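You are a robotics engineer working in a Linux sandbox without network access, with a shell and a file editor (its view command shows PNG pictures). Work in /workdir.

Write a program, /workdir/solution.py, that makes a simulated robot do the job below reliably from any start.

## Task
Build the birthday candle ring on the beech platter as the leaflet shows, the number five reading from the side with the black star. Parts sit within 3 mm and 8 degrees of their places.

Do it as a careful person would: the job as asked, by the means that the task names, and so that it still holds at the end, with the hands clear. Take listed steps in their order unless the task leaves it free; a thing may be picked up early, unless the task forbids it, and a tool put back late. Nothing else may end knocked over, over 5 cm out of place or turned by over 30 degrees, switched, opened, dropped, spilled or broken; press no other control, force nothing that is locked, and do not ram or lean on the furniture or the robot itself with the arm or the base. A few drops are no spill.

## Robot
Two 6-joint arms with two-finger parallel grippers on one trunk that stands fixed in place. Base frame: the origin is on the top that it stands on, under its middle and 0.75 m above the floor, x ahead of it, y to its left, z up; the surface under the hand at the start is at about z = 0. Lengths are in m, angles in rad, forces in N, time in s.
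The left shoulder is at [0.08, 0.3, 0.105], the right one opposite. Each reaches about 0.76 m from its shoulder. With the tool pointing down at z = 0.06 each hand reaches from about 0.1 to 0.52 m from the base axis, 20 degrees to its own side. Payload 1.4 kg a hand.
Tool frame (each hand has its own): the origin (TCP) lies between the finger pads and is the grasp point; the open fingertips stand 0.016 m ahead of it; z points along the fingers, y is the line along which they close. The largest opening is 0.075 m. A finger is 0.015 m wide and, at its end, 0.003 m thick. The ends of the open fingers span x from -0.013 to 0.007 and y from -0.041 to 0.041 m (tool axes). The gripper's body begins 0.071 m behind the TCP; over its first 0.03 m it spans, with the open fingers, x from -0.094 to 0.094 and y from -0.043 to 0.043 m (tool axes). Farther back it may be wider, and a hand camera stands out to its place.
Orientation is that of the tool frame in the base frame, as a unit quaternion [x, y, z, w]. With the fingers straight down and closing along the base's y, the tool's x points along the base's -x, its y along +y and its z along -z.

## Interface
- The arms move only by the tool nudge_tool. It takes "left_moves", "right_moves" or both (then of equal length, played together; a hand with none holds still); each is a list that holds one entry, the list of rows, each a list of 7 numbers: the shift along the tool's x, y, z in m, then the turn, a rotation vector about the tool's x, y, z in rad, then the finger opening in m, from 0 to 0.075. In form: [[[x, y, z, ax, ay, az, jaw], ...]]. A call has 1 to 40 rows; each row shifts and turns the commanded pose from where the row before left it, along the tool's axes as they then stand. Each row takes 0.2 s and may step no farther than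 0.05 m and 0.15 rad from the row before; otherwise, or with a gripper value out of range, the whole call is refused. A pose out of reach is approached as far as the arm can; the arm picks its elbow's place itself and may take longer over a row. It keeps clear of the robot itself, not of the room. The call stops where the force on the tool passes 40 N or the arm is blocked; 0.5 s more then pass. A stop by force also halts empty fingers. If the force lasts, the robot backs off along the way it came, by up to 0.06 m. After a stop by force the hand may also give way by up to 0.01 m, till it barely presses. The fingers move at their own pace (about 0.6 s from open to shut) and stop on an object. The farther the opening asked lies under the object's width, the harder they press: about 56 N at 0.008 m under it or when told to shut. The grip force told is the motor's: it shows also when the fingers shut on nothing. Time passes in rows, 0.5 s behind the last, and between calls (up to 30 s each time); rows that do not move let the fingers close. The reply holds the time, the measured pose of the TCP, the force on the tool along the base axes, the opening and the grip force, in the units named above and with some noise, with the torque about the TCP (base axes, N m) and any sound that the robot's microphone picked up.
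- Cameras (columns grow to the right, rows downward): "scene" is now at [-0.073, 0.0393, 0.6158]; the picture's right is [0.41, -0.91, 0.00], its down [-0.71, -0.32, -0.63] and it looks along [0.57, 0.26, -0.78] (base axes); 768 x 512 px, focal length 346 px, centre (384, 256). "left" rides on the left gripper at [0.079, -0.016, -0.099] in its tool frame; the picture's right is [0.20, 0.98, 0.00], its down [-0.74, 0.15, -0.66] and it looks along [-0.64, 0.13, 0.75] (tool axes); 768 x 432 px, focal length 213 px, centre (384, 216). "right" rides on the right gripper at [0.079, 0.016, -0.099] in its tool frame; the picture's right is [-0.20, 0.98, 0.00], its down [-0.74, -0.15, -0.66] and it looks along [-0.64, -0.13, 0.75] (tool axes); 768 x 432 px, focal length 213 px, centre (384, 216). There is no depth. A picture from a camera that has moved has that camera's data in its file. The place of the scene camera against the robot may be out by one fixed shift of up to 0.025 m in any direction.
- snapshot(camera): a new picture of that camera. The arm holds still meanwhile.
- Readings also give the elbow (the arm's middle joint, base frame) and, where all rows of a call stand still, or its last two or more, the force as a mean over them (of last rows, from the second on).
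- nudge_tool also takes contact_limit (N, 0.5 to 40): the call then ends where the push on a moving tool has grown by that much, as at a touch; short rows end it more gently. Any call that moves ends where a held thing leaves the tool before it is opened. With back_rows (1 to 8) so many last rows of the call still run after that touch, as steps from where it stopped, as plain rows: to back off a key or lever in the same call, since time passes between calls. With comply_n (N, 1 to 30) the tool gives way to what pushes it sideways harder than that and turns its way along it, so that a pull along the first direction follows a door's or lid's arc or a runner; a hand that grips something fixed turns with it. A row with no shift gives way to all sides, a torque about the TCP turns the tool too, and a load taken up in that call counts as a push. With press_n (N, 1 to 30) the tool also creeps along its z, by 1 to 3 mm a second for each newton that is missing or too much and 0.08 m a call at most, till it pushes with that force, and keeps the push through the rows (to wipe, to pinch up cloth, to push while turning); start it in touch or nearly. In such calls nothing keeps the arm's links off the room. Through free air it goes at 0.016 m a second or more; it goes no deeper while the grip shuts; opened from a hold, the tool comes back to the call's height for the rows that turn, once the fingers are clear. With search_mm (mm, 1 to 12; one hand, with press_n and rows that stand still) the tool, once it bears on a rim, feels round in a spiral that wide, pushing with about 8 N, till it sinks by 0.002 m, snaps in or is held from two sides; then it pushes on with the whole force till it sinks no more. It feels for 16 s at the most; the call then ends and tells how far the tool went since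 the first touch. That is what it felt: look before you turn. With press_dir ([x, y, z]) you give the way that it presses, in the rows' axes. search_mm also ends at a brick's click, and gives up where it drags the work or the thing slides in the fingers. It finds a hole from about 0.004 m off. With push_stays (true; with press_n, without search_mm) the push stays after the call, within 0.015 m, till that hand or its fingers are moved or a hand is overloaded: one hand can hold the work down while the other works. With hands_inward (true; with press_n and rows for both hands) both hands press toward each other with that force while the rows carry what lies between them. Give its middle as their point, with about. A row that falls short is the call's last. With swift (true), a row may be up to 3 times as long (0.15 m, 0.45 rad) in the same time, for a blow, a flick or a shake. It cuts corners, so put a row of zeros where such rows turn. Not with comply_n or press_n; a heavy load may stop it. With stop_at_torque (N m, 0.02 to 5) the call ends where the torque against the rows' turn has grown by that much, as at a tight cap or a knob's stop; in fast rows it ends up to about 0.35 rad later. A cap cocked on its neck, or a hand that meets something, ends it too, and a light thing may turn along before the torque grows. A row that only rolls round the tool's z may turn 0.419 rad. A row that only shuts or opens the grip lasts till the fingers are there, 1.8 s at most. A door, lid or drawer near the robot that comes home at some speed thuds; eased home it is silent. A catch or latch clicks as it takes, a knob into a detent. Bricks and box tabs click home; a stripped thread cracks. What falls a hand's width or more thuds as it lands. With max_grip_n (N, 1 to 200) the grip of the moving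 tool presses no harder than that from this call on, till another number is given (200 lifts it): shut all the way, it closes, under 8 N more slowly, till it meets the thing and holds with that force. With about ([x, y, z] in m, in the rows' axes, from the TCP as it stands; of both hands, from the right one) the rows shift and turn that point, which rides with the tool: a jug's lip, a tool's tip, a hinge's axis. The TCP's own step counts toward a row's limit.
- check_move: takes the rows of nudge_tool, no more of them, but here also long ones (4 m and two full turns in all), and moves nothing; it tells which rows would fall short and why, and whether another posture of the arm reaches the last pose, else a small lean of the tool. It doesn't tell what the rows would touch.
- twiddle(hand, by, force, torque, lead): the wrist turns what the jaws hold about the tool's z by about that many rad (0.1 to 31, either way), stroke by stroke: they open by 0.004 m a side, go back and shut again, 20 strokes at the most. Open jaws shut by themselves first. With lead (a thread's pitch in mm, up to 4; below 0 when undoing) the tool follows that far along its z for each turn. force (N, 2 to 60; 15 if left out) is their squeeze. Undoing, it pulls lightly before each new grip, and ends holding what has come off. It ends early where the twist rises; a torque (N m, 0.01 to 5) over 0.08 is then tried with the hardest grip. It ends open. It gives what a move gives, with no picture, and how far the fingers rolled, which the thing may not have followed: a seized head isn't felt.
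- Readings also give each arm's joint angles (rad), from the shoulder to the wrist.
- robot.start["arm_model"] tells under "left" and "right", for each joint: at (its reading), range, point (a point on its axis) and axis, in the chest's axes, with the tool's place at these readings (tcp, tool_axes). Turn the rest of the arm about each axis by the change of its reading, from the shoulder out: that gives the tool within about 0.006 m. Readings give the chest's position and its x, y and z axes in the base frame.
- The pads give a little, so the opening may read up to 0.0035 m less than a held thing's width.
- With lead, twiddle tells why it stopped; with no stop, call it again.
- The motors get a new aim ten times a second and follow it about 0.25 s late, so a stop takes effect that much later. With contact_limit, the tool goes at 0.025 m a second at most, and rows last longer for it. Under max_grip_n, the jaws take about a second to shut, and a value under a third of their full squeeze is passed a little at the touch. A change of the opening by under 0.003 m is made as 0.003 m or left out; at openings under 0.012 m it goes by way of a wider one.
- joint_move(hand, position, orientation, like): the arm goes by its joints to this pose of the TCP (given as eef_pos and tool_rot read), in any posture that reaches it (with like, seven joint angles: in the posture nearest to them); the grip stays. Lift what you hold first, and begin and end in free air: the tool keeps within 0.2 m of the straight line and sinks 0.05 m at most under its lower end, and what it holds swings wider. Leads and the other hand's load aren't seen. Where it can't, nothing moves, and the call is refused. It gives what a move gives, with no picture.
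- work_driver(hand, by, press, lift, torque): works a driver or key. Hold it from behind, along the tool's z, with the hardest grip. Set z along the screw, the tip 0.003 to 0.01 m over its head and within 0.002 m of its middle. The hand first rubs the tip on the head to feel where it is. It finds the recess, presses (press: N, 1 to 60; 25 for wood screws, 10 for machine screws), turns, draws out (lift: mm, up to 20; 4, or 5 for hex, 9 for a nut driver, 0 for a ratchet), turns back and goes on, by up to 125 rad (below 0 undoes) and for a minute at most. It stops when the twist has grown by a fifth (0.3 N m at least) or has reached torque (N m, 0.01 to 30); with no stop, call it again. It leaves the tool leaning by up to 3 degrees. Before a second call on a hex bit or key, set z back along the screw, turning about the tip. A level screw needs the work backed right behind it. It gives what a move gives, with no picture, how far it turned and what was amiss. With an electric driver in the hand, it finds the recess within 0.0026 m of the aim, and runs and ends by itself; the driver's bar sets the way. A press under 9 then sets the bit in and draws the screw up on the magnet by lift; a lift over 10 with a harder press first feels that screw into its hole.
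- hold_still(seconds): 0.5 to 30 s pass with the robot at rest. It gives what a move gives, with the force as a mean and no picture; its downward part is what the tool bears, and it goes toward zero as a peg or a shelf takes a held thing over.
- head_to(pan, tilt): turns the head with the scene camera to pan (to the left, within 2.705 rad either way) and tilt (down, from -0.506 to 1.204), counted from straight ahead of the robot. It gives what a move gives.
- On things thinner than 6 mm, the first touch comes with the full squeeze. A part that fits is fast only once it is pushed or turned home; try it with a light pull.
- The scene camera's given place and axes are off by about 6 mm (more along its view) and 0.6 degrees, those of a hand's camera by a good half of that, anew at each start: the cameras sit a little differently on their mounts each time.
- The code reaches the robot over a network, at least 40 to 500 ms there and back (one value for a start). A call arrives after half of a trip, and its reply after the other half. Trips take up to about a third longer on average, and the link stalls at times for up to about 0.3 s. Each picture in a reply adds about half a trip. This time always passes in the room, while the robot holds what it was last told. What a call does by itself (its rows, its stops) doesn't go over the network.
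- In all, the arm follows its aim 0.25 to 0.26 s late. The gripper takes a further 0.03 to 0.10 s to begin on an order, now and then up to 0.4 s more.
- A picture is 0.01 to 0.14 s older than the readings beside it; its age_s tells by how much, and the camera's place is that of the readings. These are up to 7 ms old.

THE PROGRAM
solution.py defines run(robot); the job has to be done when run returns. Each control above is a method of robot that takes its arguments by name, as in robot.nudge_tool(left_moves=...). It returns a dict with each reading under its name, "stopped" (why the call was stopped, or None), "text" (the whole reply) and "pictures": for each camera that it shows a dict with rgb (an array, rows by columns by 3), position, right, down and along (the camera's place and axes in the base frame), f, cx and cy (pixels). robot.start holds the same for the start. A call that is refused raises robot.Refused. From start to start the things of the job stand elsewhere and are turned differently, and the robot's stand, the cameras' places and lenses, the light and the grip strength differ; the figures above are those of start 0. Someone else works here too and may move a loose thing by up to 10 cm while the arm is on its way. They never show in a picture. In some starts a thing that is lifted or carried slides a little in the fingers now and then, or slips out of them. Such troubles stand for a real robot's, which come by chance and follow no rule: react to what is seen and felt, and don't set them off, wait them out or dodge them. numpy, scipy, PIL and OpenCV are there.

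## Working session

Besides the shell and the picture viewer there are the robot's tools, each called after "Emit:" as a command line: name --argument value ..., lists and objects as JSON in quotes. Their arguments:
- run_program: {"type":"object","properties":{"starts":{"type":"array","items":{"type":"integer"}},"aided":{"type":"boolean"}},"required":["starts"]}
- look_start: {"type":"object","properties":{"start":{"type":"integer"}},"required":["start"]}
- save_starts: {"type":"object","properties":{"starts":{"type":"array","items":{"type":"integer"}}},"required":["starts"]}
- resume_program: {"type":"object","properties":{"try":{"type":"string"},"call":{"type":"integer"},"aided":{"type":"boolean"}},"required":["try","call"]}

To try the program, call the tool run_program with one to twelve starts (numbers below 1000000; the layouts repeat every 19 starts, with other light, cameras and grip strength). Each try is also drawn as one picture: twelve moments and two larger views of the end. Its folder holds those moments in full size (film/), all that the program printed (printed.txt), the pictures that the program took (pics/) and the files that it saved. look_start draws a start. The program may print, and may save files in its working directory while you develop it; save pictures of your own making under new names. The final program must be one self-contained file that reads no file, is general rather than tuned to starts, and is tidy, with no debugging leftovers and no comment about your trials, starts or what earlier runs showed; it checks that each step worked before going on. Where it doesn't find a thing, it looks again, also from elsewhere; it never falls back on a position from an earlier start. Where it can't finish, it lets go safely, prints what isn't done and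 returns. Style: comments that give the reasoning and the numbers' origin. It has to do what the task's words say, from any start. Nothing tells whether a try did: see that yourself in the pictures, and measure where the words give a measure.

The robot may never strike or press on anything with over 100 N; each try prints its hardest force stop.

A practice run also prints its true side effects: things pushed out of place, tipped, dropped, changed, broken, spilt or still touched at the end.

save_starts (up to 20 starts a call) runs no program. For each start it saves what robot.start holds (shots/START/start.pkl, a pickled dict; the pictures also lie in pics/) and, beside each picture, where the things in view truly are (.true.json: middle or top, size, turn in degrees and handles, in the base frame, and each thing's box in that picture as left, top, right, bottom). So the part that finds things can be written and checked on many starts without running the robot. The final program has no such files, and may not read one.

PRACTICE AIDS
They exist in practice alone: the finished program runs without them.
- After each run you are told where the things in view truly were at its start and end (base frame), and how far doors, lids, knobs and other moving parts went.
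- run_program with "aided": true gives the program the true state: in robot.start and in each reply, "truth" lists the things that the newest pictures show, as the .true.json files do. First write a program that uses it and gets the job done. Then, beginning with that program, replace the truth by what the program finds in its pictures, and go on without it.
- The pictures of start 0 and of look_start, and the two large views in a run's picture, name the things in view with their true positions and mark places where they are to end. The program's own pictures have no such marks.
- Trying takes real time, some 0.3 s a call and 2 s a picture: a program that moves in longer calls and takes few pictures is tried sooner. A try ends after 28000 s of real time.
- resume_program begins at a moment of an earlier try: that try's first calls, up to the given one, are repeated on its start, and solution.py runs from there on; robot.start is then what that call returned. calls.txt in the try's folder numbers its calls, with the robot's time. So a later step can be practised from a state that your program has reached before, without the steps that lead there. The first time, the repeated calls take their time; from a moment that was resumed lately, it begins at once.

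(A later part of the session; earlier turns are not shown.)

```bash
cd /workdir; cat src/50_calibration.py src/60_arm.py; 
```

```text
# ======================================================================================
# Calibration. The motors' readings are off by a fixed angle in each joint and by a sag
# that grows with the joint's load, and each camera sits a little off on its mount. Every
# picture of the kit shows where the camera truly is, and a Kalman filter learns the rest.
# ======================================================================================

LINK_MASSES = [(1, 1.4, (0, 0, 0.13)), (2, 1.0, (0, 0, 0.13)), (3, 0.45, (0, 0, -0.05)), (4, 0.4, (0, 0, 0)),
               (5, 0.7, (0, 0, -0.07))]   # frame, kg, centre: rough, as the filter scales the sag anyway


def joint_loads(hand, q):
    """The torque (N m) of gravity about each joint."""
    frames, loads = arm_frames(hand, q), np.zeros(np.shape(q))
    for link, mass, centre in LINK_MASSES:
        point = frames[link][..., :3, :3] @ centre + frames[link][..., :3, 3]
        for joint in range(1, min(link, 4) + 1):
            lever, axis = point - frames[joint][..., :3, 3], frames[joint][..., :3, 0 if joint == 4 else 1]
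            loads[..., joint] += 9.81 * mass * (lever[..., 0] * axis[..., 1] - lever[..., 1] * axis[..., 0])
    return loads


class Calibration:
    """State: the arm's base in the kit's frame (x, y, z, yaw), six joint offsets, six sags (rad for
    each N m) and the step of the camera from its nominal mount."""

    def __init__(self, hand, base):
        sag = np.array([0, 0.05, 0.13, 0.5, 0.6, 0]) * DEG
        self.hand, self.state = hand, np.r_[base[:2, 3], 0, yaw_of(base), np.zeros(6), sag, np.zeros(6)]
        # Standard deviations after the data sheet: wrists off by some degrees, cameras by some mm.
        self.covariance = np.diag(np.r_[15 * MM, 15 * MM, 2 * MM, np.array([1, 0.7, 0.7, 0.7, 3, 3, 3]) * DEG,
                                        0.6 * sag + 1e-6, [3.5 * MM] * 3, [0.3 * DEG] * 3] ** 2)

    def base(self):
        return level(*self.state[:4])

    def mount(self):
        return nudged(MOUNT[self.hand], self.state[16:])

    def joint_errors(self, q):
        return self.state[4:10] + self.state[10:16] * joint_loads(self.hand, q)

    def frames(self, q):
        """Where links and tool truly are, in the kit's frame, when the joints read q."""
        return [self.base() @ frame for frame in arm_frames(self.hand, q + self.joint_errors(q))]

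    def joints(self, T):
        """The readings at which the tool truly is at T."""
        true = joints_for(self.hand, inv(self.base()) @ T)
        return true - self.joint_errors(true - self.state[4:10])

    def room(self, q):
        """The limits hold for the readings and for the true angles alike."""
        return np.minimum(joint_room(q), joint_room(q + self.joint_errors(q)) + 0.03)

    def camera(self, q):
        return self.frames(q)[-1] @ self.mount()

    def expect(self, model):
        """A pose that follows from the state, and its steps for each unit of the state."""
        now, state, columns = model(), self.state, []
        for change in np.eye(len(state)) * 1e-5:
            self.state = state + change
            columns.append(step_to(now, model()) / 1e-5)
        self.state = state
        return now, np.array(columns).T

    def learn(self, expected, rates, measured, noise):
        gain = self.covariance @ rates.T @ np.linalg.inv(rates @ self.covariance @ rates.T + noise)
        self.state = self.state + gain @ step_to(expected, measured)
        self.covariance = self.covariance - gain @ rates @ self.covariance


# ======================================================================================
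# Moving an arm
# ======================================================================================

class Trouble(Exception):
    """A step didn't go as planned; the part is looked for and tried again."""


FAR = 0.02              # more room than this is as good as any
TALLEST = 0.095         # a candle in its rack, with the wick
ROOM_ON_THE_WAY = 0.012  # the tool trails its command, which cuts corners by about this much
JOINT_SPARE = 0.05      # rad that plans keep from the limits, for corrections
STIFFNESS = 3 / MM       # newtons for each metre that the command lies below what the tool touches
TOUCH = 10              # N; lower contact limits are set off by the joints' friction
PARKED = {"left": np.array([1.6, -0.25, 1.5, 1.48, 0, 0]), "right": np.array([-1.6, -0.25, 1.5, 1.48, 0, 0])}


class Arm:
    """Every move is reckoned from the pose that was last read. The command differs from that by no more
    than friction holds back (1 to 2 mm), so errors don't add up, whatever a stop has done to the command."""

    def __init__(self, cell, hand):
        self.cell, self.hand, self.calibration = cell, hand, Calibration(hand, np.eye(4))
        self.jaw, self.held, self.grip = OPEN, None, None   # grip: the held part's pose in the tool's frame
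        self.trim = np.zeros(6)   # what the last picture showed beyond the calibration; holds nearby only
        self.pictures, self.cast, self.squeezing = 0, np.zeros(2), False

    def read(self, reply):
        self.q = joints_for(self.hand, read_pose(reply, self.hand))
        self.gap, self.force = reply[self.hand + "_finger_gap"], np.array(reply[self.hand + "_contact_force"])

    @property
    def other(self):
        return self.cell.arms[self is self.cell.arms[0]]

    @property
    def tool(self):
        return nudged(self.calibration.frames(self.q)[-1], self.trim)

    def joints(self, T):
        return self.calibration.joints(T)

    def balls(self, q, jaw, load=None):
        """The links' balls and the hand's, with those of a load (given in the tool's frame), at joint angles q."""
        frames, hand = self.calibration.frames(q), hand_balls(self.hand, jaw)
        links = [moved_balls(frame, balls) for frame, balls in zip(frames, LINK_BALLS)]
        return links, moved_balls(frames[-1], hand if load is None else np.r_[load, hand])

    def load(self):
        if self.held:
            points = apply(self.grip, self.held.kind.skin[::12])
            return np.c_[points, np.full(len(points), 1 * MM)]

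    def clearance(self, q, jaw, bodies, load=None, other=None):
        """The room that is left at each row of joint angles; other: the other arm's joint angles."""
        links, hand = self.balls(q, jaw, load)
        moving = np.concatenate([links[2], links[3], hand], 1)
        coarse = np.concatenate([hand[:, :-len(PALM_BALLS) - 1:10], hand[:, -len(PALM_BALLS) - 1:]], 1)
        others, other_hand = self.other.balls(self.other.q if other is None else other, self.other.jaw)
        others = np.vstack([*others, other_hand[::10], other_hand[-len(PALM_BALLS) - 1:]])
        return np.min([self.cell.clearance(moving, bodies),
                       pair_clearance(coarse, np.concatenate(links[:2], 1)) + 0.005,
                       pair_clearance(np.concatenate([*links[1:], coarse], 1), others) - 0.01], axis=0)

    def send(self, poses, **options):
        """Runs through poses as the robot reads them, from where the tool is. Returns why it stopped, if it did."""
        rows = rows_along([tool_pose(self.hand, self.q), *poses], 0 if self.squeezing else self.jaw)
        for k in range(0, len(rows), 40):
            reply = self.cell.call("nudge_tool", **{self.hand + "_moves": [rows[k:k + 40]]}, **options)
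            if self.held and self.gap < self.jaw - 5 * MM:   # the pads give by up to 3.5 mm
                part, self.held = self.held, None
                self.cell.lose(part)
                raise Trouble(f"the {part.kind.name} has slipped out")
            if reply["stopped"]:
                return reply["stopped"]

    def stay(self, rows, **options):
        return self.send([tool_pose(self.hand, self.q)] * rows, **options)

    def shut(self, force):
        self.squeezing = True
        self.stay(3, max_grip_n=force)

    def open(self, opening):
        self.held, self.squeezing, self.jaw = None, False, min(opening, OPEN)
        self.stay(2)

    def press(self, force, rows, **options):
        """Goes straight down, by 3 mm a row or more, until the tool bears on something with this force."""
        below = tool_pose(self.hand, self.joints(nudged(shifted(self.tool, -0.01 * UP), -self.trim)))
        way = unit((inv(tool_pose(self.hand, self.q)) @ below)[:3, 3])
        self.stay(rows, press_n=force, press_dir=[float(v) for v in way], **options)

    def ease(self, force):
        """Takes back a push of this force."""
        self.slide(shifted(self.tool, force / STIFFNESS * UP))

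    def slide(self, T, pace=0.012, **options):
        """Straight to the true pose T, at `pace` metres a row."""
        goal = self.joints(nudged(T, -self.trim))
        if joint_room(goal) < 0.005:
            raise Trouble("out of reach")
        return self.send(straight(tool_pose(self.hand, self.q), tool_pose(self.hand, goal), pace, 0.08)[1:], **options)

    def feel(self, T):
        """Straight to T, but no farther than a touch. A stop that friction caused lets the next call go on."""
        for _ in range(4):
            before = self.tool
            if not self.slide(T, 0.005, contact_limit=TOUCH):
                return
            if size(step_to(before, self.tool)[:3]) < 1.5 * MM:
                break
        if size(step_to(self.tool, T)[:3]) > 2 * MM:
            raise Trouble("the hand met something")

    def settle(self, T, within=0.5 * MM, point=np.zeros(3)):
        """Brings the tool to T, correcting for friction until `point` (in its frame) is where it should be."""
        for _ in range(5):
            if size((apply(T, point) - apply(self.tool, point)) * (1, 1, 0.5)) < within \
                    and size(step_to(self.tool, T)[3:]) < 1 * DEG:
                return
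            if self.slide(T):
                raise Trouble("the hand met something")

    def raised(self, q, lift):
        """Joint angles with the tool higher up; where the wrist can't keep it as steep, it tips outward."""
        up = joints_for(self.hand, shifted(tool_pose(self.hand, q), lift * UP))
        return np.clip(up, JOINT_MIN + JOINT_SPARE, JOINT_MAX - JOINT_SPARE) if lift else q

    def path(self, stops, pace):
        """Joint angles on straight lines between the stops, close enough for rows of nudge_tool."""
        legs = []
        for a, b in zip(stops, stops[1:]):
            poses = tool_pose(self.hand, np.linspace(a, b, 9))
            steps = np.array([step_to(A, B) for A, B in zip(poses, poses[1:])])
            count = 8 * max(size(steps[:, :3]).max() / pace, size(steps[:, 3:]).max() / (4 * pace))
            legs.append(np.linspace(a, b, int(count) + 2)[1:])
        return np.vstack(legs)

    def route(self, goal):
        """Stops on a free way to the goal: the lowest arc that is clear, else a detour by a random posture."""
        bodies, load, rng = self.cell.obstacles(), self.load(), np.random.default_rng(0)
        ends = self.clearance(np.array([self.q, goal]), self.jaw, bodies, load) - 1 * MM
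        heights = (0, 0.025, 0.05, 0.08, 0.12)
        lifts = sorted(((a, b) for a in heights for b in heights),   # tight ends are best left and reached steeply
                       key=lambda pair: sum(pair) + 0.06 * np.sum((ends < ROOM_ON_THE_WAY) & (np.array(pair) == 0)))
        for k in range(len(lifts) + 120):
            a, b = lifts[k] if k < len(lifts) else rng.uniform(0, 0.1, 2)
            vias = [self.raised(self.q, a), self.raised(goal, b)]
            if k >= len(lifts):
                middle = (self.q + goal + PARKED[self.hand] * (0, 2, 2, 2, 0, 0)) / (2, 4, 4, 4, 4, 2)
                vias.insert(1, np.clip(middle + rng.normal(0, 0.3, 6), JOINT_MIN + 0.1, JOINT_MAX - 0.1))
            stops = [self.q, *vias, goal]
            path = self.path(stops, 0.012)
            tips = tool_pose(self.hand, path)[:, :3, 3]
            # Next to the ends there may be little room, but it has to grow on the way.
            needed = np.minimum(ends[0] + 0.12 * size(tips - tips[0]), ends[1] + 0.12 * size(tips - tips[-1]))
            if joint_room(np.array(vias)).min() > 0 and \
                    (self.clearance(path, self.jaw, bodies, load) >= np.minimum(needed, ROOM_ON_THE_WAY)).all():
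                return stops
        raise Trouble("no free way")

    def travel(self, goal):
        if np.abs(goal - self.q).max() < 0.02:
            return
        stops = self.route(goal)
        self.trim = np.zeros(6)
        stopped = self.send(tool_pose(self.hand, self.path(stops, 0.024)))
        miss = step_to(tool_pose(self.hand, self.q), tool_pose(self.hand, goal))
        if stopped or size(miss[:3]) > 0.015 or size(miss[3:]) > 5 * DEG:
            raise Trouble(f"the {self.hand} arm didn't get there ({stopped})")

    def rise(self):
        """Takes the fingertips straight up to above all loose parts."""
        lift = TALLEST + 0.03 - self.tool[2, 3]
        if lift > 0.005:
            self.travel(self.raised(self.q, lift))
```

```bash
cd /workdir; cat src/65_cell.py src/70_planning.py
```

```text
# ======================================================================================
# The workplace: what is known of it, and looking at it
# ======================================================================================

# Beside the board stand a chair (left) and a bowl (right); the hand stays above both.
SURROUNDINGS = Body(Shape([Prism(box(-330, 500, 425, 800), 0, 140), Prism(box(-150, 400, -800, -385), 0, 70)],
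                          spacing=0.05), np.eye(4))
UNSEEN_LEAFLET = Body(LEAFLET, level(0.17, -0.05))   # until it is found, it counts as a wall behind the board
ARM_NOISE = np.linalg.inv(trust_of(0.8, 0.3))   # what the calibration leaves unexplained from pose to pose
# Where parts may lie: on and around the board.
GROUND = np.mgrid[-0.28:0.2:0.04, -0.38:0.4:0.04, 0.02:0.03].reshape(3, -1).T


def board_in(view):
    """The board's pose, but for a half turn: the wood-coloured rectangle in a top view made from the picture."""
    cell, corner = 0.005, np.array([-0.2, -0.8])
    ground = np.concatenate([np.stack(np.mgrid[:200, :380], -1) * cell + corner, np.full((200, 380, 1), BOARD_TOP * MM)], -1)
    red, green, blue = np.moveaxis(np.log(view.sample(view.rgb, view.project(ground)) + 4.0), -1, 0)
    seen = view.shows(ground.reshape(-1, 3)).reshape(red.shape)
    warm, yellow = (c - np.median(c[seen]) for c in (red - green, green - blue))   # most of the room is grey
    wood = (warm > 0.05) & (warm < 0.4) & (yellow > 0.2) & (yellow < 0.9)
    votes, best = (np.where(wood, 1.0, -0.5) * seen).astype(np.float32), None
    offsets = np.stack(np.mgrid[-80:81, -80:81], -1) * cell
    half, middle = (KIT.shape.high - KIT.shape.low)[:2] / 2, KIT.shape.middle * (1, 1, 0)
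    for yaw in np.arange(-90, 90, 2) * DEG:
        outside = (np.abs(offsets @ turn(2, yaw)[:2, :2]) - half).max(-1)
        scores = cv2.filter2D(votes, -1, np.where(outside < 0, 1.0, -1.0 * (outside < 0.03)), borderType=cv2.BORDER_CONSTANT)
        if best is None or scores.max() > best[0]:
            best = scores.max(), corner + cell * np.array(np.unravel_index(scores.argmax(), scores.shape)), yaw
    return [level(*best[1], 0, best[2] + half_turn) @ pose(-middle) for half_turn in (0, np.pi)]


class Cell:
    def __init__(self, robot):
        self.robot, self.base = robot, np.eye(4)   # base: the robot's place as the head's camera tells it
        self.arms = [Arm(self, hand) for hand in HANDS]
        self.places, self.parts, self.lost = leaflet_steps(), [], []
        self.floor = TALLEST   # while parts are being looked for, the hands stay above them all
        self.leaflet, self.working = UNSEEN_LEAFLET, None
        self.rng = np.random.default_rng(0)
        for arm in self.arms:
            arm.read(robot.start)

    def handicap(self, arm):
        """Changing arms takes time, and more so the first time."""
        return 0 if arm is self.working else 0.5 if arm.pictures else 1.5

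    def call(self, control, **arguments):
        reply = getattr(self.robot, control)(**arguments)
        for arm in self.arms:
            arm.read(reply)
            if arm.held:
                arm.held.pose = arm.tool @ arm.grip
        return reply

    def bodies(self):
        return [KIT, *self.parts]

    def obstacles(self, *without):
        held = [arm.held for arm in self.arms]
        fixed = [KIT, SURROUNDINGS, self.leaflet, Body(POLE, self.base)]
        return [body for body in fixed + self.parts if body not in without and body not in held]

    def clearance(self, balls, bodies):
        """The room left by each of a stack of sets of balls."""
        centres, radii = balls[..., :3].reshape(-1, 3), balls[..., 3].ravel()
        room = np.minimum(centres[:, 2] - radii - self.floor, FAR)
        for body in bodies:
            corners = apply(body.pose, np.array(np.meshgrid(*zip(body.shape.low, body.shape.high))).reshape(3, -1).T)
            near = np.flatnonzero(centres[:, 2] - radii < corners[:, 2].max() + FAR)
            for axis in (1, 0):
                beyond = np.abs(centres[near, axis] - corners[:, axis].mean()) - np.ptp(corners[:, axis]) / 2
                near = near[beyond < radii[near] + FAR]
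            if len(near):
                room[near] = np.minimum(room[near], body.distance(centres[near], radii[near].max() + FAR) - radii[near])
        return room.reshape(balls.shape[:-1]).min(-1)

    def robot_balls(self, looking=None):
        """What hides things from the head's camera, or from that of the arm `looking`."""
        balls = []
        for arm in self.arms:
            links, hand = arm.balls(arm.q, arm.gap)
            balls += links[:3] if arm is looking else [*links, hand[::6] + (0, 0, 0, 0.004), hand[-len(PALM_BALLS) - 1:]]
        return np.vstack(balls)

    def find_kit(self):
        """Folds both arms away from the table, then finds the board with the head's camera, turning the head if need be."""
        for arm in self.arms:
            folded = PARKED[arm.hand] * (0, 1, 1, 1, 1, 1)
            arm.send(tool_pose(arm.hand, arm.path([arm.q, folded, PARKED[arm.hand]], 0.024)))
        for pan in (None, 0.0, 0.8, -0.8):
            if pan is not None:
                self.call("head_to", pan=pan, tilt=1.0)
            picture = self.robot.snapshot(camera="scene")["pictures"]["scene"]
            camera, balls, found = camera_of(picture), self.robot_balls(), []
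            for board in board_in(View(picture, camera, balls)):
                view = View(picture, inv(board) @ camera, moved_balls(inv(board), balls))
                found.append((locate_camera(view, [KIT], np.linalg.inv(trust_of(12, 1)), 0.6), view))
            fit, view = max(found, key=lambda pair: pair[0].support)
            if fit.support > 0.53 and fit.count > 300:
                self.base = view.camera @ inv(camera)
                for arm in self.arms:
                    arm.calibration = Calibration(arm.hand, self.base)
                self.working = min(self.arms, key=lambda arm: size(apply(self.base, ARM_BASE[arm.hand])))
                return
        raise Trouble("the board with the platter isn't to be seen")

    def look_from_head(self):
        picture = self.robot.snapshot(camera="scene")["pictures"]["scene"]
        view = View(picture, self.base @ camera_of(picture), self.robot_balls())
        view.located = locate_camera(view, self.bodies(), np.linalg.inv(trust_of(12, 0.8)), 0.6).support > 0.45
        view.colours = Colours(view, self.bodies(), np.zeros(2))
        return view

    def look(self, arm):
        """A picture from the arm's camera, with that camera located. It trims the arm's pose and calibration,
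        and parts that it shows to be gone are struck off."""
        picture = self.robot.snapshot(camera=arm.hand)["pictures"][arm.hand]
        calibration = arm.calibration
        arm.q = joints_for(arm.hand, camera_of(picture) @ inv(MOUNT[arm.hand]))
        expected, rates = calibration.expect(lambda: calibration.camera(arm.q))
        view = View(picture, expected, self.robot_balls(arm), calibration.mount(), arm.gap)
        known, covariance = arm.pictures > 2, rates @ calibration.covariance @ rates.T + 4 * ARM_NOISE
        fit = locate_camera(view, self.bodies(), covariance, 0.45 if known else 0.65, arm.held)
        view.located = fit.support > 0.4 and fit.count > 300
        if view.located:
            calibration.learn(expected, rates, fit.pose, ARM_NOISE + 9 * np.linalg.inv(fit.information + np.eye(6)))
            arm.pictures += 1
            if known:
                arm.trim = step_to(calibration.frames(arm.q)[-1], view.camera @ inv(calibration.mount()))
        else:
            view.camera = arm.tool @ calibration.mount()
        if arm.held:
            arm.held.pose = arm.tool @ arm.grip
        view.mount, view.colours = calibration.mount(), Colours(view, self.bodies(), arm.cast)
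        arm.cast = view.colours.cast
        for part in [part for part in self.parts if view.located and part is not arm.held]:
            sight, paint = presence(part, view, self.bodies())
            if sight > 0.5 and paint < 0.15 and fit_part(part, [view], self.bodies(), SEATED, FINE).support < 0.25:
                self.lose(part)
        return view

    def lose(self, part):
        """Strikes off a part whose pose is no longer known, and what stood on it."""
        if part in self.parts:
            self.parts.remove(part)
            self.lost.append(part)
        for place in self.places:
            if part.place and place.on is part.place and place.part:
                self.lose(place.part)
        if part.place:
            part.place.part = part.place = None

    def learn_mount(self, arm, views):
        """The fingers' outlines show how the camera sits on the hand."""
        nominal, calibration = MOUNT[arm.hand], arm.calibration
        sights = [(View({"rgb": v.rgb, "f": v.f, "cx": v.centre[0] + 0.5, "cy": v.centre[1] + 0.5}, nominal),
                   *finger_edges(nominal, v.gap)) for v in views]
        fit = Fit(sights, nominal, nominal, trust_of(3, 0.3) * len(views), (6, 5, 4, 3) + FINE)
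        if fit.support > 0.4:
            expected, rates = calibration.expect(calibration.mount)
            noise = np.linalg.inv(fit.information / len(views) + np.eye(6)) + np.linalg.inv(trust_of(0.2, 0.03))
            calibration.learn(expected, rates, nominal @ inv(fit.pose) @ nominal, noise)

    def look_at(self, arm, points, weights):
        """Takes the arm to where its camera sees the most of the weighted points, from near by and with
        enough of the kit in the picture to locate it, and looks."""
        q = self.rng.uniform((-2, -0.9, 0.9, 0.5, -0.7, -1.9), (2, 1.0, 2.6, 1.48, 0.7, 1.9), (6000, 6))
        tools = arm.calibration.frames(q)[-1]
        usable = (tools[:, 2, 3] > 0.1) & (tools[:, 2, 3] < 0.22) & (tilt_of(tools) > 130 * DEG)
        q, cameras = q[usable], inv(tools[usable] @ MOUNT[arm.hand])

        def sharpness(points):
            """1 for a point that is seen from 0.25 m or less, falling off beyond; 0 behind the hand or outside."""
            x, y, z = np.moveaxis(apply(cameras, points), -1, 0)
            seen = (np.abs(x) < 1.5 * z) & (np.abs(y) < 0.9 * z) & ((y < -0.25 * z) | (np.abs(x) > 0.85 * z))
            return seen * np.minimum(0.25 / size(np.stack([x, y, z], -1)), 1) ** 2

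        merit = sharpness(points) @ weights * np.minimum(sharpness(KIT.shape.points[::60]).mean(1) / 0.3, 1) ** 2
        q = q[np.argsort(-merit * (1 - 0.05 * np.abs(q - arm.q).max(1)))[:150]]
        for goal in q[arm.clearance(q, arm.jaw, self.obstacles(), arm.load()) > 0.015][:3]:
            try:
                arm.travel(goal)
                return self.look(arm)
            except Trouble:
                continue
        raise Trouble("no place to look from")

    def look_round(self, arm, weights, count):
        """Located views of the ground; its weights fall where it has been seen well."""
        views = []
        for _ in range(count + 3):
            view = self.look_at(arm, GROUND, weights)
            weights *= 1 - 0.8 * view.shows(GROUND) * sharpness(view, GROUND)
            views += [view] * view.located
            if len(views) == count:
                break
        return views

    def turn_to(self, arm, weights=None):
        """Parks the other arm. If this one hasn't worked yet, it is calibrated by looking round; returns those views."""
        if arm is not self.working:
            self.working.travel(PARKED[self.working.hand])
            self.working = arm
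        if arm.pictures > 3:
            return []
        arm.jaw = OPEN
        views = self.look_round(arm, np.ones(len(GROUND)) if weights is None else weights, 5)
        if len(views) < 4:
            raise Trouble(f"the {arm.hand} camera can't make out the board")
        self.learn_mount(arm, views)
        return views

    def missing(self):
        kinds = [place.kind for place in self.places]
        for part in self.parts:
            kinds.remove(part.kind)
        return kinds

    def search(self):
        """Looks round, first where parts were last seen and then wherever little has been seen, until all are found."""
        self.working.rise()
        self.floor, votes = TALLEST, Votes({kind.paint for kind in self.missing()})
        weights = 0.1 + np.max([size(GROUND - part.middle) < 0.13 for part in self.lost] + [0 * GROUND[:, 0]], 0)
        try:
            for attempt in range(5):
                arm = self.working
                if attempt:
                    arm = max(self.arms, key=lambda arm: weights @ np.exp(-size(GROUND - apply(self.base, ARM_BASE[arm.hand])) / 0.2))
                views = self.turn_to(arm, weights) + self.look_round(arm, weights, 3) + [self.look_from_head()]
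                for view in views:
                    if view.located:
                        votes.add(view)
                if self.leaflet is UNSEEN_LEAFLET:
                    self.leaflet = find_leaflet(votes.views) or UNSEEN_LEAFLET
                for kind in dict.fromkeys(self.missing()):
                    if kind.paint in votes.sums:
                        self.find(kind, votes)
                if not any(kind.paint in votes.sums for kind in self.missing()):
                    break
        finally:
            self.floor, self.lost = 0, []

    def find(self, kind, votes):
        places = [place for place in self.places if place.kind is kind and place.is_open]
        seats = [place.pose for place in places if self.lost] + kind.seats * (kind.turns > 2)
        for part in votes.find(kind, self.missing().count(kind), self.bodies(), seats):
            self.parts.append(part)
            for place in places:
                if place.takes(part.pose):
                    place.part, part.place = part, place


# ======================================================================================
# Choosing a grasp: one hold on the part has to suit both where it lies and where it goes.
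# Costs are in rough units of risk; 1 is about that of working with the hand tipped by 45 degrees.
# ======================================================================================

# Where on the pads the part is taken (tool x and z, mm) and what that costs: deeper holds better.
PAD_SPOTS = ((-3, 3, 0), (-2, 8.5, 0.15), (0, 11.5, 0.4), (1, 13.5, 1.0))
PLAY = 11 * MM        # the fingers open this much wider than the part, some five times the aim's error
REGRASP_COST = 3.0


class Holds:
    """All holds on a kind of part, as poses of the tool in the part's frame."""

    def __init__(self, kind):
        rows = [(pose(np.array(point) * MM, frame @ turn(2, side) @ turn(1, angle) @ FINGERS_DOWN) @ pose((-x * MM, 0, -z * MM)),
                 (x * MM, 0, z * MM), width * MM, cost + spot_cost)
                for point, frame, width, cost in kind.grips for side in ((0, np.pi) if kind.turns == 1 else (0,))
                for angle in np.arange(-180, 180, 7.5) * DEG for x, z, spot_cost in PAD_SPOTS]
        self.kind = kind
        self.tools, self.spots, self.widths, self.costs = (np.array(column) for column in zip(*rows))


def way_out(tools, kind, T):
    """The shift that takes the open fingers off a part at T: up, but in the plane of the pads."""
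    across = tools[..., :3, 1]
    way = unit(UP - across * across[..., 2:])
    tips = apply(tools, np.array([(FINGER_FRONT, 0, 15.9), (-4.7, 0, 15.9)]) * MM)[..., 2].min(-1)
    return way * np.maximum(apply(T, kind.skin)[:, 2].max() + 8 * MM - tips, 25 * MM)[..., None]


def tool_costs(arm, tools, jaw, kind, T, bodies, slack=0.0):
    """The cost of working on the part at T with the tool at each of the poses; inf where it can't be done.
    slack: the share of the safety margins that may be used up."""
    tilts = np.pi - tilt_of(tools)
    costs = np.where(tilts < (70 + 10 * slack) * DEG, (tilts / (45 * DEG)) ** 2, np.inf)
    k = np.flatnonzero(costs < np.inf)
    out = way_out(tools[k], kind, T)
    q = np.array([arm.joints(shifted(tools[k], share * out)) for share in (0, 0.5, 1)])
    room = arm.calibration.room(q).min(0)
    # Joints that are nearly in line or near a limit follow small corrections badly.
    costs[k] += np.where(room > JOINT_SPARE * (1 - slack), np.maximum(1 - room / 0.25, 0) ** 2 + 0.3 * q[0, :, 4] ** 2, np.inf)
    q, k = q[:, costs[k] < np.inf], k[costs[k] < np.inf]
    for stage in range(3):
        if len(k):
            gap = arm.clearance(q[stage], jaw, bodies + [Body(kind.shape, T)] * (stage == 0), other=PARKED[arm.other.hand])
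            free = gap > -2 * MM * slack
            costs[k] += np.where(free, np.maximum(1 - gap / (4 * MM), 0) ** 2 * (1.5 if stage == 0 else 0.5), np.inf)
            q, k = q[:, free], k[free]
    return costs


def hold_costs(arm, holds, T, bodies, wanted):
    """For each wanted hold, the least cost over the part's symmetries, and the part's pose that has it."""
    poses = T @ holds.kind.spins
    costs = np.full((len(holds.tools), len(poses)), np.inf)
    for width in np.unique(holds.widths[wanted]):
        k = wanted & (holds.widths == width)
        tools = (poses @ holds.tools[k, None]).reshape(-1, 4, 4)
        costs[k] = tool_costs(arm, tools, width + PLAY, holds.kind, T, bodies).reshape(-1, len(poses))
    return costs.min(1), poses[costs.argmin(1)]


class Plan:
    """With this arm and hold, the part is taken at the pose `start` and put down in the place."""

    def __init__(self, cost, part, arm, holds, k, start, place):
        self.cost, self.part, self.arm, self.start, self.place = cost, part, arm, start, place
        self.hold, self.spot, self.width = holds.tools[k], holds.spots[k], holds.widths[k]


def resting_places(cell, part, bodies):
    """Where a part may be put down to be taken anew, with what that costs: its rack, or free stretches of the top."""
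    kind, places = part.kind, []
    yaws = np.arange(0, 360 / kind.turns, 45) * DEG
    for seat in kind.seats:
        if is_free(kind, seat[None], bodies)[0] and len(places) < 4:
            depth = height_map(seat[None, :3, 3] + (0.009, 0, 0), [KIT], 0)[0] / MM - BOARD_TOP
            places += [(0.5, Place("rack", kind, seat @ level(yaw=yaw), depth)) for yaw in ((0, np.pi) if kind is FIVE else yaws)]
    spots = np.mgrid[-0.24:0.12:0.01, -0.32:0.33:0.01, 0:1].reshape(3, -1).T
    ring = np.insert(circle(1)[::3], 2, 0, axis=1) * (size((kind.shape.high - kind.shape.low)[:2]) / 2 + 0.008)
    heights = height_map((spots[:, None] + np.r_[ring, ring / 2]).reshape(-1, 3), [KIT], 0).reshape(len(spots), -1)
    spots[:, 2] = heights[:, 0]
    spots = spots[(np.ptp(heights, axis=1) == 0) & (heights[:, 0] <= BOARD_TOP * MM)]
    room = np.min([body.distance(spots + 0.012 * UP, 0.15) for body in bodies if body is not KIT], 0) - size(ring[0])
    for arm in cell.arms * 2 * (kind is not CANDLE):   # a candle would topple or roll
        reach = size((spots - apply(cell.base, ARM_BASE[arm.hand]))[:, :2])
        merit = np.where(room > 0.005, np.minimum(room, 0.04) - 0.25 * np.abs(reach - 0.33), -np.inf)
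        if len(spots) and merit.max() > -0.05:
            spot = spots[merit.argmax()]
            room = np.minimum(room, size(spots - spot) - 0.08)
            for k, rest in enumerate(kind.rests[:2] if kind is CUP else kind.rests):
                places += [(0 if kind in QUARTERS else 1 + (k > 0), Place("top", kind, level(*spot, yaw) @ rest, 0))
                           for yaw in (np.arange(0, 360, 45) * DEG if k else yaws)]
    return places


def plan_move(cell, part, place, bodies, detours=True):
    """The first move of the cheapest way that brings the part to the place (None: to any resting
    place), if need be by way of one or two resting places. None if there is no way."""
    holds, arms = Holds(part.kind), cell.arms
    base = np.array([holds.costs + cell.handicap(arm) for arm in arms])

    def costs_at(T, wanted):
        return [np.array(column) for column in zip(*(hold_costs(arm, holds, T, bodies, k) for arm, k in zip(arms, wanted)))]

    def plan(costs, target):
        a, k = np.unravel_index(costs.argmin(), costs.shape)
        return Plan(costs[a, k], part, arms[a], holds, k, starts[a, k], target)

    taking, starts = costs_at(part.pose, base < np.inf)
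    if taking.min() == np.inf:
        return None
    plans = [plan(base + taking + costs_at(place.pose, taking < np.inf)[0], place)] if place else []
    if not place or detours and plans[0].cost > base.min() + 2 * REGRASP_COST:
        everywhere = base < np.inf
        ending = costs_at(place.pose, everywhere)[0] if place else None
        rests = [(cost + REGRASP_COST, rest) for cost, rest in resting_places(cell, part, bodies)
                 if size(step_to(rest.pose, part.pose) * (1, 1, 1, 0.05, 0.05, 0.05)) > 0.02]
        for wanted in ((taking < np.inf) | (ending < np.inf), everywhere) if place else (taking < np.inf,):
            there = [costs_at(rest.pose, wanted)[0] for _, rest in rests]
            onward = [cost + ((base + costs + ending).min() if place else 0) for (cost, _), costs in zip(rests, there)]
            if wanted is everywhere:
                onward = [cost + min((base + costs + other).min() + more for other, more in zip(there, onward))
                          for (cost, _), costs in zip(rests, there)]
            plans += [plan(base + taking + costs + more, rest) for costs, more, (_, rest) in zip(there, onward, rests)]
            if any(plan.cost < np.inf for plan in plans):
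                break
    return min((plan for plan in plans if plan.cost < np.inf), key=lambda plan: plan.cost, default=None)
```

```bash
cd /workdir; cat src/80_handling.py src/90_run.py; cat dev/debug.py dev/lib.py dev/build.sh dev/summ.py dev/ed.py
```

```text
# ======================================================================================
# Taking a part and putting it in. Part, hole and fingers are measured in one picture from
# close by, so that the errors of the camera's own pose drop out.
# ======================================================================================

GRIP_FORCE = 35       # N; with rubber pads that bears the hardest push fit, 25 N
SEEK_FORCE, SEAT_FORCE, FIRM_FORCE = 6, 14, 27   # N: to find the hole, to seat a part, for a tight fit
CARRY_HEIGHT = 0.025  # over a part's seat: clear of the deepest hole (16 mm) and of a neighbouring quarter (18 mm)


def measure(cell, part, view):
    """Fits a loose part anew. If it isn't where it was, it is struck off."""
    if part in cell.parts:
        others = [body for body in cell.bodies() if body is not part]
        trials = [Part(part.kind, part.pose) for _ in range(2)]
        fits = [refit(trial, [view], others, reaches) for trial, reaches in zip(trials, ((3, 2.5), (8, 6, 4, 3)))]
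        k = int(fits[1].support > fits[0].support + 0.1)
        if fits[k].support > 0.45 or fits[k].support > 0.25 and presence(trials[k], view, others)[1] > 0.4:
            part.pose = trials[k].pose
            return
        cell.lose(part)
    raise Trouble(f"the {part.kind.name} isn't where it was")


def in_axes(R, shift, turning):
    """trust_of for standard deviations that are given in the axes R."""
    both = np.kron(np.eye(2), R)
    return both @ trust_of(shift, turning) @ both.T


def fit_held(cell, arm, view, trust, reaches):
    """A fit of the held part that turns it about the point between the pads."""
    part = arm.held
    pivot = pose(apply(arm.tool, arm.spot))
    fit = Fit([(view, *view.edges_of(part, cell.bodies(), 1.5))], pivot, pivot, trust, reaches)
    fit.pose = fit.pose @ inv(pivot) @ part.pose
    return fit


def set_grip(arm, T):
    arm.held.pose, arm.grip = T, inv(arm.tool) @ T


def measure_standing(cell, arm, view):
    """Measures a held part that bears on something: its height is known, so one picture tells the rest."""
    fit = fit_held(cell, arm, view, trust_of((2, 2, 0.25), (2, 2, 5)), (4, 3) + FINE)
    if fit.support > 0.25:
        set_grip(arm, fit.pose)


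def measure_carried(cell, arm, view):
    """Measures a part in the air. One camera tells distance badly, so the grip known from taking it
    is only trimmed, unless the part has clearly slid between the pads."""
    axes = arm.tool[:3, :3]
    fit = fit_held(cell, arm, view, in_axes(axes, 0.25, 0.6), FINE[1:])
    slid = fit_held(cell, arm, view, in_axes(axes, (3, 0.4, 4), (1, 10, 1)), COARSE + FINE)
    if slid.support > fit.support + 0.1:
        fit = slid
    if fit.support > 0.25:
        set_grip(arm, fit.pose)


def measure_carrier(cell, place, view):
    """Fits the quarter or cup that a part goes into."""
    if place.on:
        carrier = place.on.part
        if carrier is None:
            raise Trouble(f"the {place.on.name} isn't in its place")
        fit = fit_part(carrier, [view], cell.bodies(), trust_of((0.7, 0.7, 0.05), (0.05, 0.05, 0.5)), FINE)
        if fit.support > 0.3:
            carrier.pose = fit.pose


def take(cell, plan):
    arm, part, kind = plan.arm, plan.part, plan.part.kind
    cell.turn_to(arm)
    part.pose, arm.jaw = plan.start, plan.width + PLAY
    out = way_out(part.pose @ plan.hold, kind, part.pose)
    arm.travel(arm.joints(shifted(part.pose @ plan.hold, out)))
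    measure(cell, part, cell.look(arm))
    moved = step_to(plan.start, part.pose)
    tool = part.pose @ plan.hold
    if size(moved[:3]) > 6 * MM or size(moved[3:]) > 10 * DEG or \
            tool_costs(arm, tool[None], arm.jaw, kind, part.pose, cell.obstacles(part), 0.7)[0] == np.inf:
        raise Trouble(f"the {kind.name} lies otherwise than it seemed")
    arm.settle(shifted(tool, out), 1.5 * MM)
    arm.feel(tool)
    arm.settle(tool, 1 * MM)
    arm.shut(GRIP_FORCE)
    if not -4.5 * MM < arm.gap - plan.width < 2.5 * MM:
        arm.open(plan.width + PLAY)
        arm.slide(shifted(tool, out))
        raise Trouble(f"the fingers didn't close on the {kind.name} as they should")
    # The pads have drawn the part into the middle between them.
    arm.held, arm.spot, arm.jaw = part, plan.spot, plan.width
    across = arm.tool[:3, 1]
    set_grip(arm, shifted(part.pose, across * (across @ (apply(arm.tool, plan.spot) - apply(tool, plan.spot)))))
    height = part.pose[2, 3]
    view = cell.look(arm)
    set_grip(arm, shifted(part.pose, (height - part.pose[2, 3]) * UP))
    measure_standing(cell, arm, view)
    if arm.slide(shifted(arm.tool, CARRY_HEIGHT * UP), 0.006):
        raise Trouble(f"the {kind.name} doesn't come up")


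def best_spin(cell, arm, place):
    """The cost and pose of the held part's best way to stand in the place, with the grip as it truly is."""
    poses = place.pose @ place.kind.spins
    costs = tool_costs(arm, poses @ inv(arm.grip), arm.jaw + PLAY, place.kind, poses[0], cell.obstacles(), 0.7)
    return costs.min(), poses[costs.argmin()]


def put(cell, arm, place):
    part, kind = arm.held, arm.held.kind

    def home():
        return kind.alike(place.pose, spin)

    def tool_at(height):
        return shifted(home(), height * UP) @ inv(arm.grip)

    def height():
        return part.pose[2, 3] - home()[2, 3]

    for _ in range(3):
        cost, spin = best_spin(cell, arm, place)
        if cost == np.inf:
            raise Trouble(f"the {kind.name} can't be put down as it is held")
        arm.travel(arm.joints(tool_at(CARRY_HEIGHT)))
        view, grip = cell.look(arm), arm.grip
        measure_carried(cell, arm, view)
        measure_carrier(cell, place, view)
        slid = step_to(grip, arm.grip)
        if size(slid[:3]) < 2 * MM and size(slid[3:]) < 3 * DEG:
            break
    arm.settle(tool_at(CARRY_HEIGHT), 0.7 * MM, arm.grip[:3, 3])
    arm.feel(tool_at(place.depth + 4 * MM))
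    for attempt in range(6):
        view = cell.look(arm)
        measure_carried(cell, arm, view)
        measure_carrier(cell, place, view)
        arm.settle(tool_at(place.depth + 2 * MM), 0.3 * MM, arm.grip[:3, 3])
        force = SEEK_FORCE
        arm.press(force, 3 + int(place.depth / (3 * MM)))
        if height() > max(place.depth - 3 * MM, 3 * MM):   # on the rim
            view = cell.look(arm)
            measure_carrier(cell, place, view)
            set_grip(arm, shifted(part.pose, (place.depth - height()) * UP))
            measure_standing(cell, arm, view)
            if attempt > 1:
                force = SEAT_FORCE
                arm.press(force, 5, search_mm=3)
        if height() < place.depth - 3 * MM:
            for force in (SEAT_FORCE, FIRM_FORCE):
                arm.press(force, 5)
                if height() < 1 * MM:
                    break
        arm.ease(force)
        if height() < 3 * MM:
            return release(cell, arm, place, home())
        arm.slide(tool_at(place.depth + 4 * MM))
    raise Trouble(f"the {kind.name} doesn't go in")


def release(cell, arm, place, home):
    """Lets go, draws back and sees whether the part stands in the place."""
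    part = arm.held
    arm.open(arm.jaw + PLAY)
    part.pose = home
    arm.slide(shifted(arm.tool, way_out(arm.tool, part.kind, home)), 0.008)
    view = cell.look(arm)
    if place not in cell.places:
        return measure(cell, part, view)
    measure_carrier(cell, place, view)
    if part in cell.parts:
        fit = fit_part(part, [view], cell.bodies(), trust_of((0.3, 0.3, 3), (1, 1, 4)), (4, 3) + FINE)
        if fit.support > 0.3 and place.takes(fit.pose):
            part.pose = fit_part(part, [view], cell.bodies(), trust_of((0.7, 0.7, 0.1), (0.2, 0.2, 3)), FINE).pose
            place.part, part.place = part, place
            return
        cell.lose(part)
    raise Trouble(f"the {place.name} doesn't stand as it should")


def let_go(cell, arm):
    """Frees a hand after trouble: a held part is put in its rack or on the top, if need be just where it is."""
    part = arm.held
    if part:
        places = resting_places(cell, part, cell.obstacles())
        for _, place in sorted(((cost + best_spin(cell, arm, place)[0], place) for cost, place in places), key=lambda p: p[0])[:2]:
            try:
                if arm.held:
                    arm.slide(shifted(arm.tool, 0.01 * UP))
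                    put(cell, arm, place)
            except Trouble:
                continue
    if arm.held:
        arm.press(SEEK_FORCE, 30)
        arm.ease(SEEK_FORCE)
        cell.lose(part)
    if arm.squeezing:
        arm.open(arm.jaw + PLAY)
    if cell.clearance(arm.balls(arm.q, arm.jaw)[1], cell.obstacles()) < 4 * MM:
        arm.send(tool_pose(arm.hand, arm.path([arm.q, arm.raised(arm.q, 0.03)], 0.008)))


# ======================================================================================
# The job
# ======================================================================================

def choose(cell, place):
    """The next move toward filling the place: of the handiest part of its kind, or of a part that is in the way."""
    loose = [part for part in cell.parts if not part.place]
    fitting = [part for part in loose if part.kind is place.kind]
    if not fitting:
        raise Trouble(f"no {place.kind.name} is to be seen")
    skin = apply(place.pose, place.kind.skin)
    blocking = [part for part in loose if part.distance(skin, 0.01).min() < 2 * MM]
    fitting = [part for part in fitting if all(other is part for other in blocking)]
    for detours in (False, True):
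        plans = [plan_move(cell, part, place, cell.obstacles(part), detours) for part in fitting]
        plans = [plan for plan in plans if plan and (detours or plan.cost < 2 * REGRASP_COST + 1)]
        if plans:
            return min(plans, key=lambda plan: plan.cost)
    ends = [place.pose[:3, 3]] + [part.middle for part in fitting]
    for part in blocking or sorted((part for part in loose if part not in fitting),
                                   key=lambda part: size(ends - part.middle).min())[:3]:
        plan = plan_move(cell, part, None, cell.obstacles(part))
        if plan:
            return plan
    raise Trouble(f"the hands can't get at the {place.kind.name}")


def fill(cell, place):
    """One attempt at one move toward filling the place."""
    try:
        if cell.lost or not any(part.kind is place.kind and not part.place for part in cell.parts):
            return cell.search()
        plan = choose(cell, place)
        take(cell, plan)
        put(cell, plan.arm, plan.place)
    except Trouble as trouble:
        print(f"{place.name}: {trouble}")
        let_go(cell, cell.working)


def build(cell):
    attempts = {place: 0 for place in cell.places}
    cell.find_kit()
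    while True:
        place = next((place for place in cell.places if not place.part), None)
        if place is None or attempts[place] == 14:
            return
        attempts[place] += 1
        fill(cell, place)


def run(robot):
    cell = Cell(robot)
    try:
        build(cell)
        cell.working.travel(PARKED[cell.working.hand])
    except (Trouble, robot.Refused) as trouble:
        print("stopped:", trouble)
    undone = [place.name for place in cell.places if not place.part]
    print("not done: " + ", ".join(undone) if undone else "the ring is built")


# ---- development only: logging ----
import time, traceback, builtins, pickle
_L = open('log.txt', 'w'); _S = dict(n=0, pic=0, t=0, view=None)
np.set_printoptions(precision=1, suppress=True, linewidth=200)
def _log(*a): builtins.print(*a, file=_L, flush=True)
def print(*a):
    _log('!!', *a); builtins.print(_S['n'], *a)
def _st(s): return '%s %s' % (s[:3] * 1e3, s[3:] / DEG)
_call = Cell.call
def _c(self, control, **k):
    r = _call(self, control, **k); _S['n'] += 1; _S['t'] = r['time_s']
    h = 'right' if 'right_moves' in k else 'left'; a = self.arms[h == 'right']
    o = {x: v for x, v in k.items() if 'moves' not in x and x != 'press_dir'}
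    _log('   c%d t%.0f %s rows%d %s tool%s%s gap%.1f F%s %s %s' % (_S['n'], r['time_s'], h[0], len(k.get(h + '_moves', [[]])[0]), o or '', a.tool[:3, 3] * 1e3,
         ' foot%s' % (a.held.pose[:3, 3] * 1e3) if a.held else '', a.gap * 1e3, a.force, (r['stopped'] or '')[:110], r.get('sound', '')))
    if 'search_mm' in k: _log('   ', r['text'].split('time_s')[0])
    return r
Cell.call = _c
_loc = locate_camera
def locate_camera(view, *a):
    f = _loc(view, *a); view.fit = f; return f
def _wl(fn):
    def g(self, *a):
        t = time.process_time(); v = fn(self, *a); _S['n'] += 1; _S['pic'] += 1; _S['view'] = v; v.number = _S['pic']
        _log('  look c%d p%d sup%.2f n%d blur%.2f %s cpu%.1f' % (_S['n'], _S['pic'], v.fit.support, v.fit.count, v.blur, 'trim ' + _st(a[0].trim) if a else 'head', time.process_time() - t), '' if v.located else 'NOT LOCATED')
        _V.append(dict(number=v.number, call=_S['n'], camera=v.camera, balls=v.balls, mount=v.mount, gap=v.gap, located=v.located, cast=v.colours.cast,
                       parts=[(p.kind.name, p.pose) for p in self.parts], held=[self.parts.index(x.held) for x in self.arms if x.held]))
        return v
    return g
_V = []
Cell.look, Cell.look_from_head = _wl(Cell.look), _wl(Cell.look_from_head)
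_fk = Cell.find_kit
def _f(self):
    _fk(self); _S['n'] += 1; _S['pic'] += 1; _log('kit', self.base[:2, 3] * 1e3, yaw_of(self.base) / DEG)
Cell.find_kit = _f
_lose = Cell.lose
def _l(self, part):
    _log('LOSE', part.kind.name, part.middle * 1e3, part.place and part.place.name); _lose(self, part)
Cell.lose = _l
_search = Cell.search
def _s(self):
    _log('SEARCH', [k.name for k in self.missing()]); old = list(self.parts); t = time.process_time(); _search(self)
    for p in self.parts:
        if p not in old: _log('  found', p.kind.name, p.middle * 1e3, 'tilt %.0f yaw %.0f sup %.2f paint %.2f' % (tilt_of(p.pose) / DEG, yaw_of(p.pose) / DEG, p.fit.support, p.paint), p.place and p.place.name)
    _log('  still missing', [k.name for k in self.missing()], 'leaflet', self.leaflet.pose[:2, 3] * 1e3, 'cpu %.0f' % (time.process_time() - t))
Cell.search = _s
_fits = []
_Fit = Fit.__init__
def _fi(self, *a):
    _Fit(self, *a); _fits.append(self)
Fit.__init__ = _fi
def _wm(fn, who):
    def g(cell, x, view, *a):
        p = who(x)
        if p is None: return fn(cell, x, view, *a)
        T = p.pose; del _fits[:]
        try: return fn(cell, x, view, *a)
        finally:
            _log('  ' + fn.__name__, p.kind.name, _st(step_to(T, p.pose)), 'sup', ' '.join('%.2f' % f.support for f in _fits), 'n', _fits[-1].count if _fits else 0, 'at', p.pose[:3, 3] * 1e3, 'tilt %.1f' % (tilt_of(p.pose) / DEG))
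            _V[-1]['parts'] = [(q.kind.name, q.pose) for q in cell.parts]
    return g
measure = _wm(measure, lambda p: p); measure_standing = _wm(measure_standing, lambda a: a.held); measure_carried = _wm(measure_carried, lambda a: a.held)
measure_carrier = _wm(measure_carrier, lambda pl: pl.on and pl.on.part)
_take, _put, _release = take, put, release
def take(cell, plan):
    T = plan.start @ plan.hold
    _log('TAKE', plan.part.kind.name, plan.part.middle * 1e3, '->', plan.place.name, plan.arm.hand, 'cost %.1f tooltilt %.0f' % (plan.cost, 180 - tilt_of(T) / DEG), 'spot', plan.spot * 1e3, 'grip', apply(plan.hold, plan.spot) * 1e3, 'cpu %.0f' % time.process_time())
    _take(cell, plan)
def put(cell, arm, place):
    _log('PUT', place.name, place.pose[:3, 3] * 1e3, 'rim %.1f' % ((place.pose[2, 3] + place.depth) * 1e3)); _put(cell, arm, place)
def release(cell, arm, place, home):
    p = arm.held; _log('RELEASE held-home', _st(step_to(home, p.pose)))
    try: _release(cell, arm, place, home)
    finally: _log('  released', place.name, [('%.2f' % f.support, _st(step_to(home, f.pose))) for f in _fits[-2:] if f.pose is not None])
_run = run
def run(robot):
    try: _run(robot)
    except Exception: _log(traceback.format_exc()); builtins.print(traceback.format_exc()[-600:])
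    pickle.dump(_V, open('views.pkl', 'wb')); builtins.print('calls', _S['n'], 'pics', _S['pic'], 'time', _S['t'], 'cpu %.0f' % time.process_time())
# loads the program's parts for offline work
import glob,pickle,json,sys,os,time
for _f in sorted(glob.glob('/workdir/src/[1-8]*.py')): exec(compile(open(_f).read(),_f,'exec'))
np.set_printoptions(precision=2,suppress=True,linewidth=170)
def draw(view,bodies,k=2,others=None,col=(0,255,255),im=None):
    if im is None: im=cv2.resize(view.rgb,None,fx=k,fy=k,interpolation=cv2.INTER_CUBIC)
    for b in bodies:
        W,_=view.edges_of(b,others or bodies)
        for x,y in (view.project(W)+.5)*k-.5: cv2.circle(im,(int(x*16),int(y*16)),9,col,-1,cv2.LINE_AA,4)
    return im
def save(name,ims,nc=2):
    h=max(i.shape[0] for i in ims); w=max(i.shape[1] for i in ims); M=np.zeros((h*((len(ims)+nc-1)//nc),w*nc,3),'u1')
    for n,i in enumerate(ims): M[n//nc*h:n//nc*h+i.shape[0],n%nc*w:n%nc*w+i.shape[1]]=i
    cv2.imwrite('/workdir/v/'+name+'.png',M[...,::-1])
def truth_K(things):
    p=[t for t in things if t['name']=='beech platter'][0]; return level(*p['centre'][:2],0,(p['yaw']+90)*DEG)
def load_survey(start):
    D=pickle.load(open(glob.glob(f'/workdir/runs/0[01]*_start{start}/survey.pkl')[0],'rb')); vs=[]
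    for d in D['views']:
        v=View(dict(rgb=d['rgb'],f=d['f'],cx=d['centre'][0]+.5,cy=d['centre'][1]+.5),d['camera'],d['balls'],d['mount'],d['gap']); v.located=d.get('located',True); vs.append(v)
    K=truth_K(D['truth']); things={}
    for t in D['truth']: things[(t['name'],*t['centre'])]=t
    return vs,K,list(things.values()),D['state']
def load_pics(d):
    out=[]
    for f in sorted(glob.glob(d+'/pics/*.json')):
        if f.endswith('true.json') or '/000_' in f: continue
        p=json.load(open(f)); p['rgb']=cv2.imread(f[:-4]+'png')[...,::-1].copy(); p['name']=f[:-5].split('_')[-1]; out.append(p)
    return out
class Replay:
    def __init__(s,st):
        s.dir=glob.glob(f'/workdir/runs/0[01]*_start{st}')[0]; s.pics=load_pics(s.dir); s.k=0; s.start={}
        for h in HANDS:
            T=tool_pose(h,PARKED[h]); s.start.update({h+'_eef_pos':T[:3,3],h+'_tool_rot':Rotation.from_matrix(T[:3,:3]).as_quat(),h+'_finger_gap':.075,h+'_contact_force':[0,0,0],'stopped':None})
    def nudge_tool(s,**k): return s.start
    def snapshot(s,camera): s.k+=1; return dict(pictures={camera:s.pics[s.k-1]})
def load_views(st):
    D=pickle.load(open(f'/workdir/cache/views_{st}.pkl','rb')); vs=[]
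    for d in D['views']:
        v=View(dict(rgb=d['rgb'],f=d['f'],cx=d['centre'][0]+.5,cy=d['centre'][1]+.5),d['camera'],d['balls'],d['mount'],d['gap']); v.located=d.get('located',True); vs.append(v)
    return vs,D['things'],D['K']
KN={'red ring quarter':RED,'yellow ring quarter':YELLOW,'blue ring quarter':BLUE,'green ring quarter':GREEN,'number five':FIVE,'heart figure':HEART,'tree figure':TREE,'flower figure':FLOWER,'candle cup':CUP,'birthday candle':CANDLE}
def crops(vs,point,bodies=(),n=4,r=.06,px=380):
    out=[]
    for v in sorted([v for v in vs if v.shows(point[None])[0]],key=lambda v:-sharpness(v,point))[:n]:
        w=int(r*v.f/size(point-v.eye)); c=v.project(point); k=px/2/w
        M=np.array([[k,0,px/2-k*c[0]],[0,k,px/2-k*c[1]]]); 
        if v.mount is not None: M=np.array([[-k,0,px/2+k*c[0]],[0,-k,px/2+k*c[1]]])
        im=cv2.warpAffine(v.rgb,M,(px,px),flags=cv2.INTER_CUBIC)
        for b in bodies:
            for x,y in v.project(v.edges_of(b,bodies,1.5)[0])@M[:,:2].T+M[:,2]: cv2.circle(im,(int(x*16),int(y*16)),10,(0,255,255),-1,cv2.LINE_AA,4)
        out.append(im)
    return out+[np.zeros((px,px,3),'u1')]*(n-len(out))
def sub(f,a,b):
    s=open(f).read(); assert a in s,(f,a); open(f,'w').write(s.replace(a,b))
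BYNAME={k.name:k for k in KN.values()}
def run_dir(name): return glob.glob(f'/workdir/runs/*{name}*')[-1]
def run_view(d,n):
    "picture number n of a run, as a View with its parts"
    V={v['number']:v for v in pickle.load(open(d+'/views.pkl','rb'))}[n]
    f=sorted(x for x in glob.glob(d+'/pics/*.json') if '/000_' not in x and 'true' not in x)[n-1]
    p=json.load(open(f)); p['rgb']=cv2.imread(f[:-4]+'png')[...,::-1].copy()
    v=View(p,V['camera'],V['balls'],V['mount'],V['gap']); v.pic=p; v.parts=[Part(BYNAME[k],T) for k,T in V['parts']]; v.held=v.parts[V['held'][0]] if V['held'] else None
    v.colours=Colours(v,[KIT],V['cast']); v.info=V; return v
def zoom(v,point,bodies=(),r=.05,px=560,others=None,col=(0,255,255)):
    w=r*v.f/size(point-v.eye); c=v.project(point); k=px/2/w; s=-1 if v.mount is not None else 1
    M=np.array([[s*k,0,px/2-s*k*c[0]],[0,s*k,px/2-s*k*c[1]]]); im=cv2.warpAffine(v.rgb,M,(px,px),flags=cv2.INTER_CUBIC)
    for b in bodies:
        for x,y in v.project(v.edges_of(b,others or bodies,1.5)[0])@M[:,:2].T+M[:,2]: cv2.circle(im,(int(x*16),int(y*16)),12,col,-1,cv2.LINE_AA,4)
    return im
cd /workdir; if [ "$1" = clean ]; then cat src/*.py > solution.py; else cat src/*.py dev/debug.py > solution.py; fi; python3 -c "import ast;ast.parse(open('solution.py').read())"; python3 -m pyflakes solution.py 2>/dev/null; wc -l solution.py
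import sys,re,glob
for name in sys.argv[1:]:
  for d in sorted(glob.glob(f'/workdir/runs/*{name}*')):
    o=[]; 
    for l in open(d+'/log.txt'):
        if l.startswith('PUT'): o.append([l.split()[1][:4]+':',''])
        elif l.startswith('SEARCH'): o.append(['S',''])
        elif l.startswith('!!') and 'built' not in l: o.append(['[!'+l.split(':')[-1].strip()[-28:]+']',''])
        elif 'press_n' in l and o: o[-1][1]+='s' if 'search' in l else {'6':'.','14':'-','27':'+'}.get(re.search(r"press_n': (\d+)",l).group(1),'?')
    print(d.split('/')[-1],' '.join(a+b for a,b in o))
def sub(f,a,b):
    f='/workdir/src/'+f if '/' not in f else f
    s=open(f).read(); assert a in s,(f,a); open(f,'w').write(s.replace(a,b))
def between(f,a,b,new):
    f='/workdir/src/'+f if '/' not in f else f
    s=open(f).read(); i=s.index(a); j=s.index(b,i) if b else len(s); open(f,'w').write(s[:i]+new+s[j:])
```

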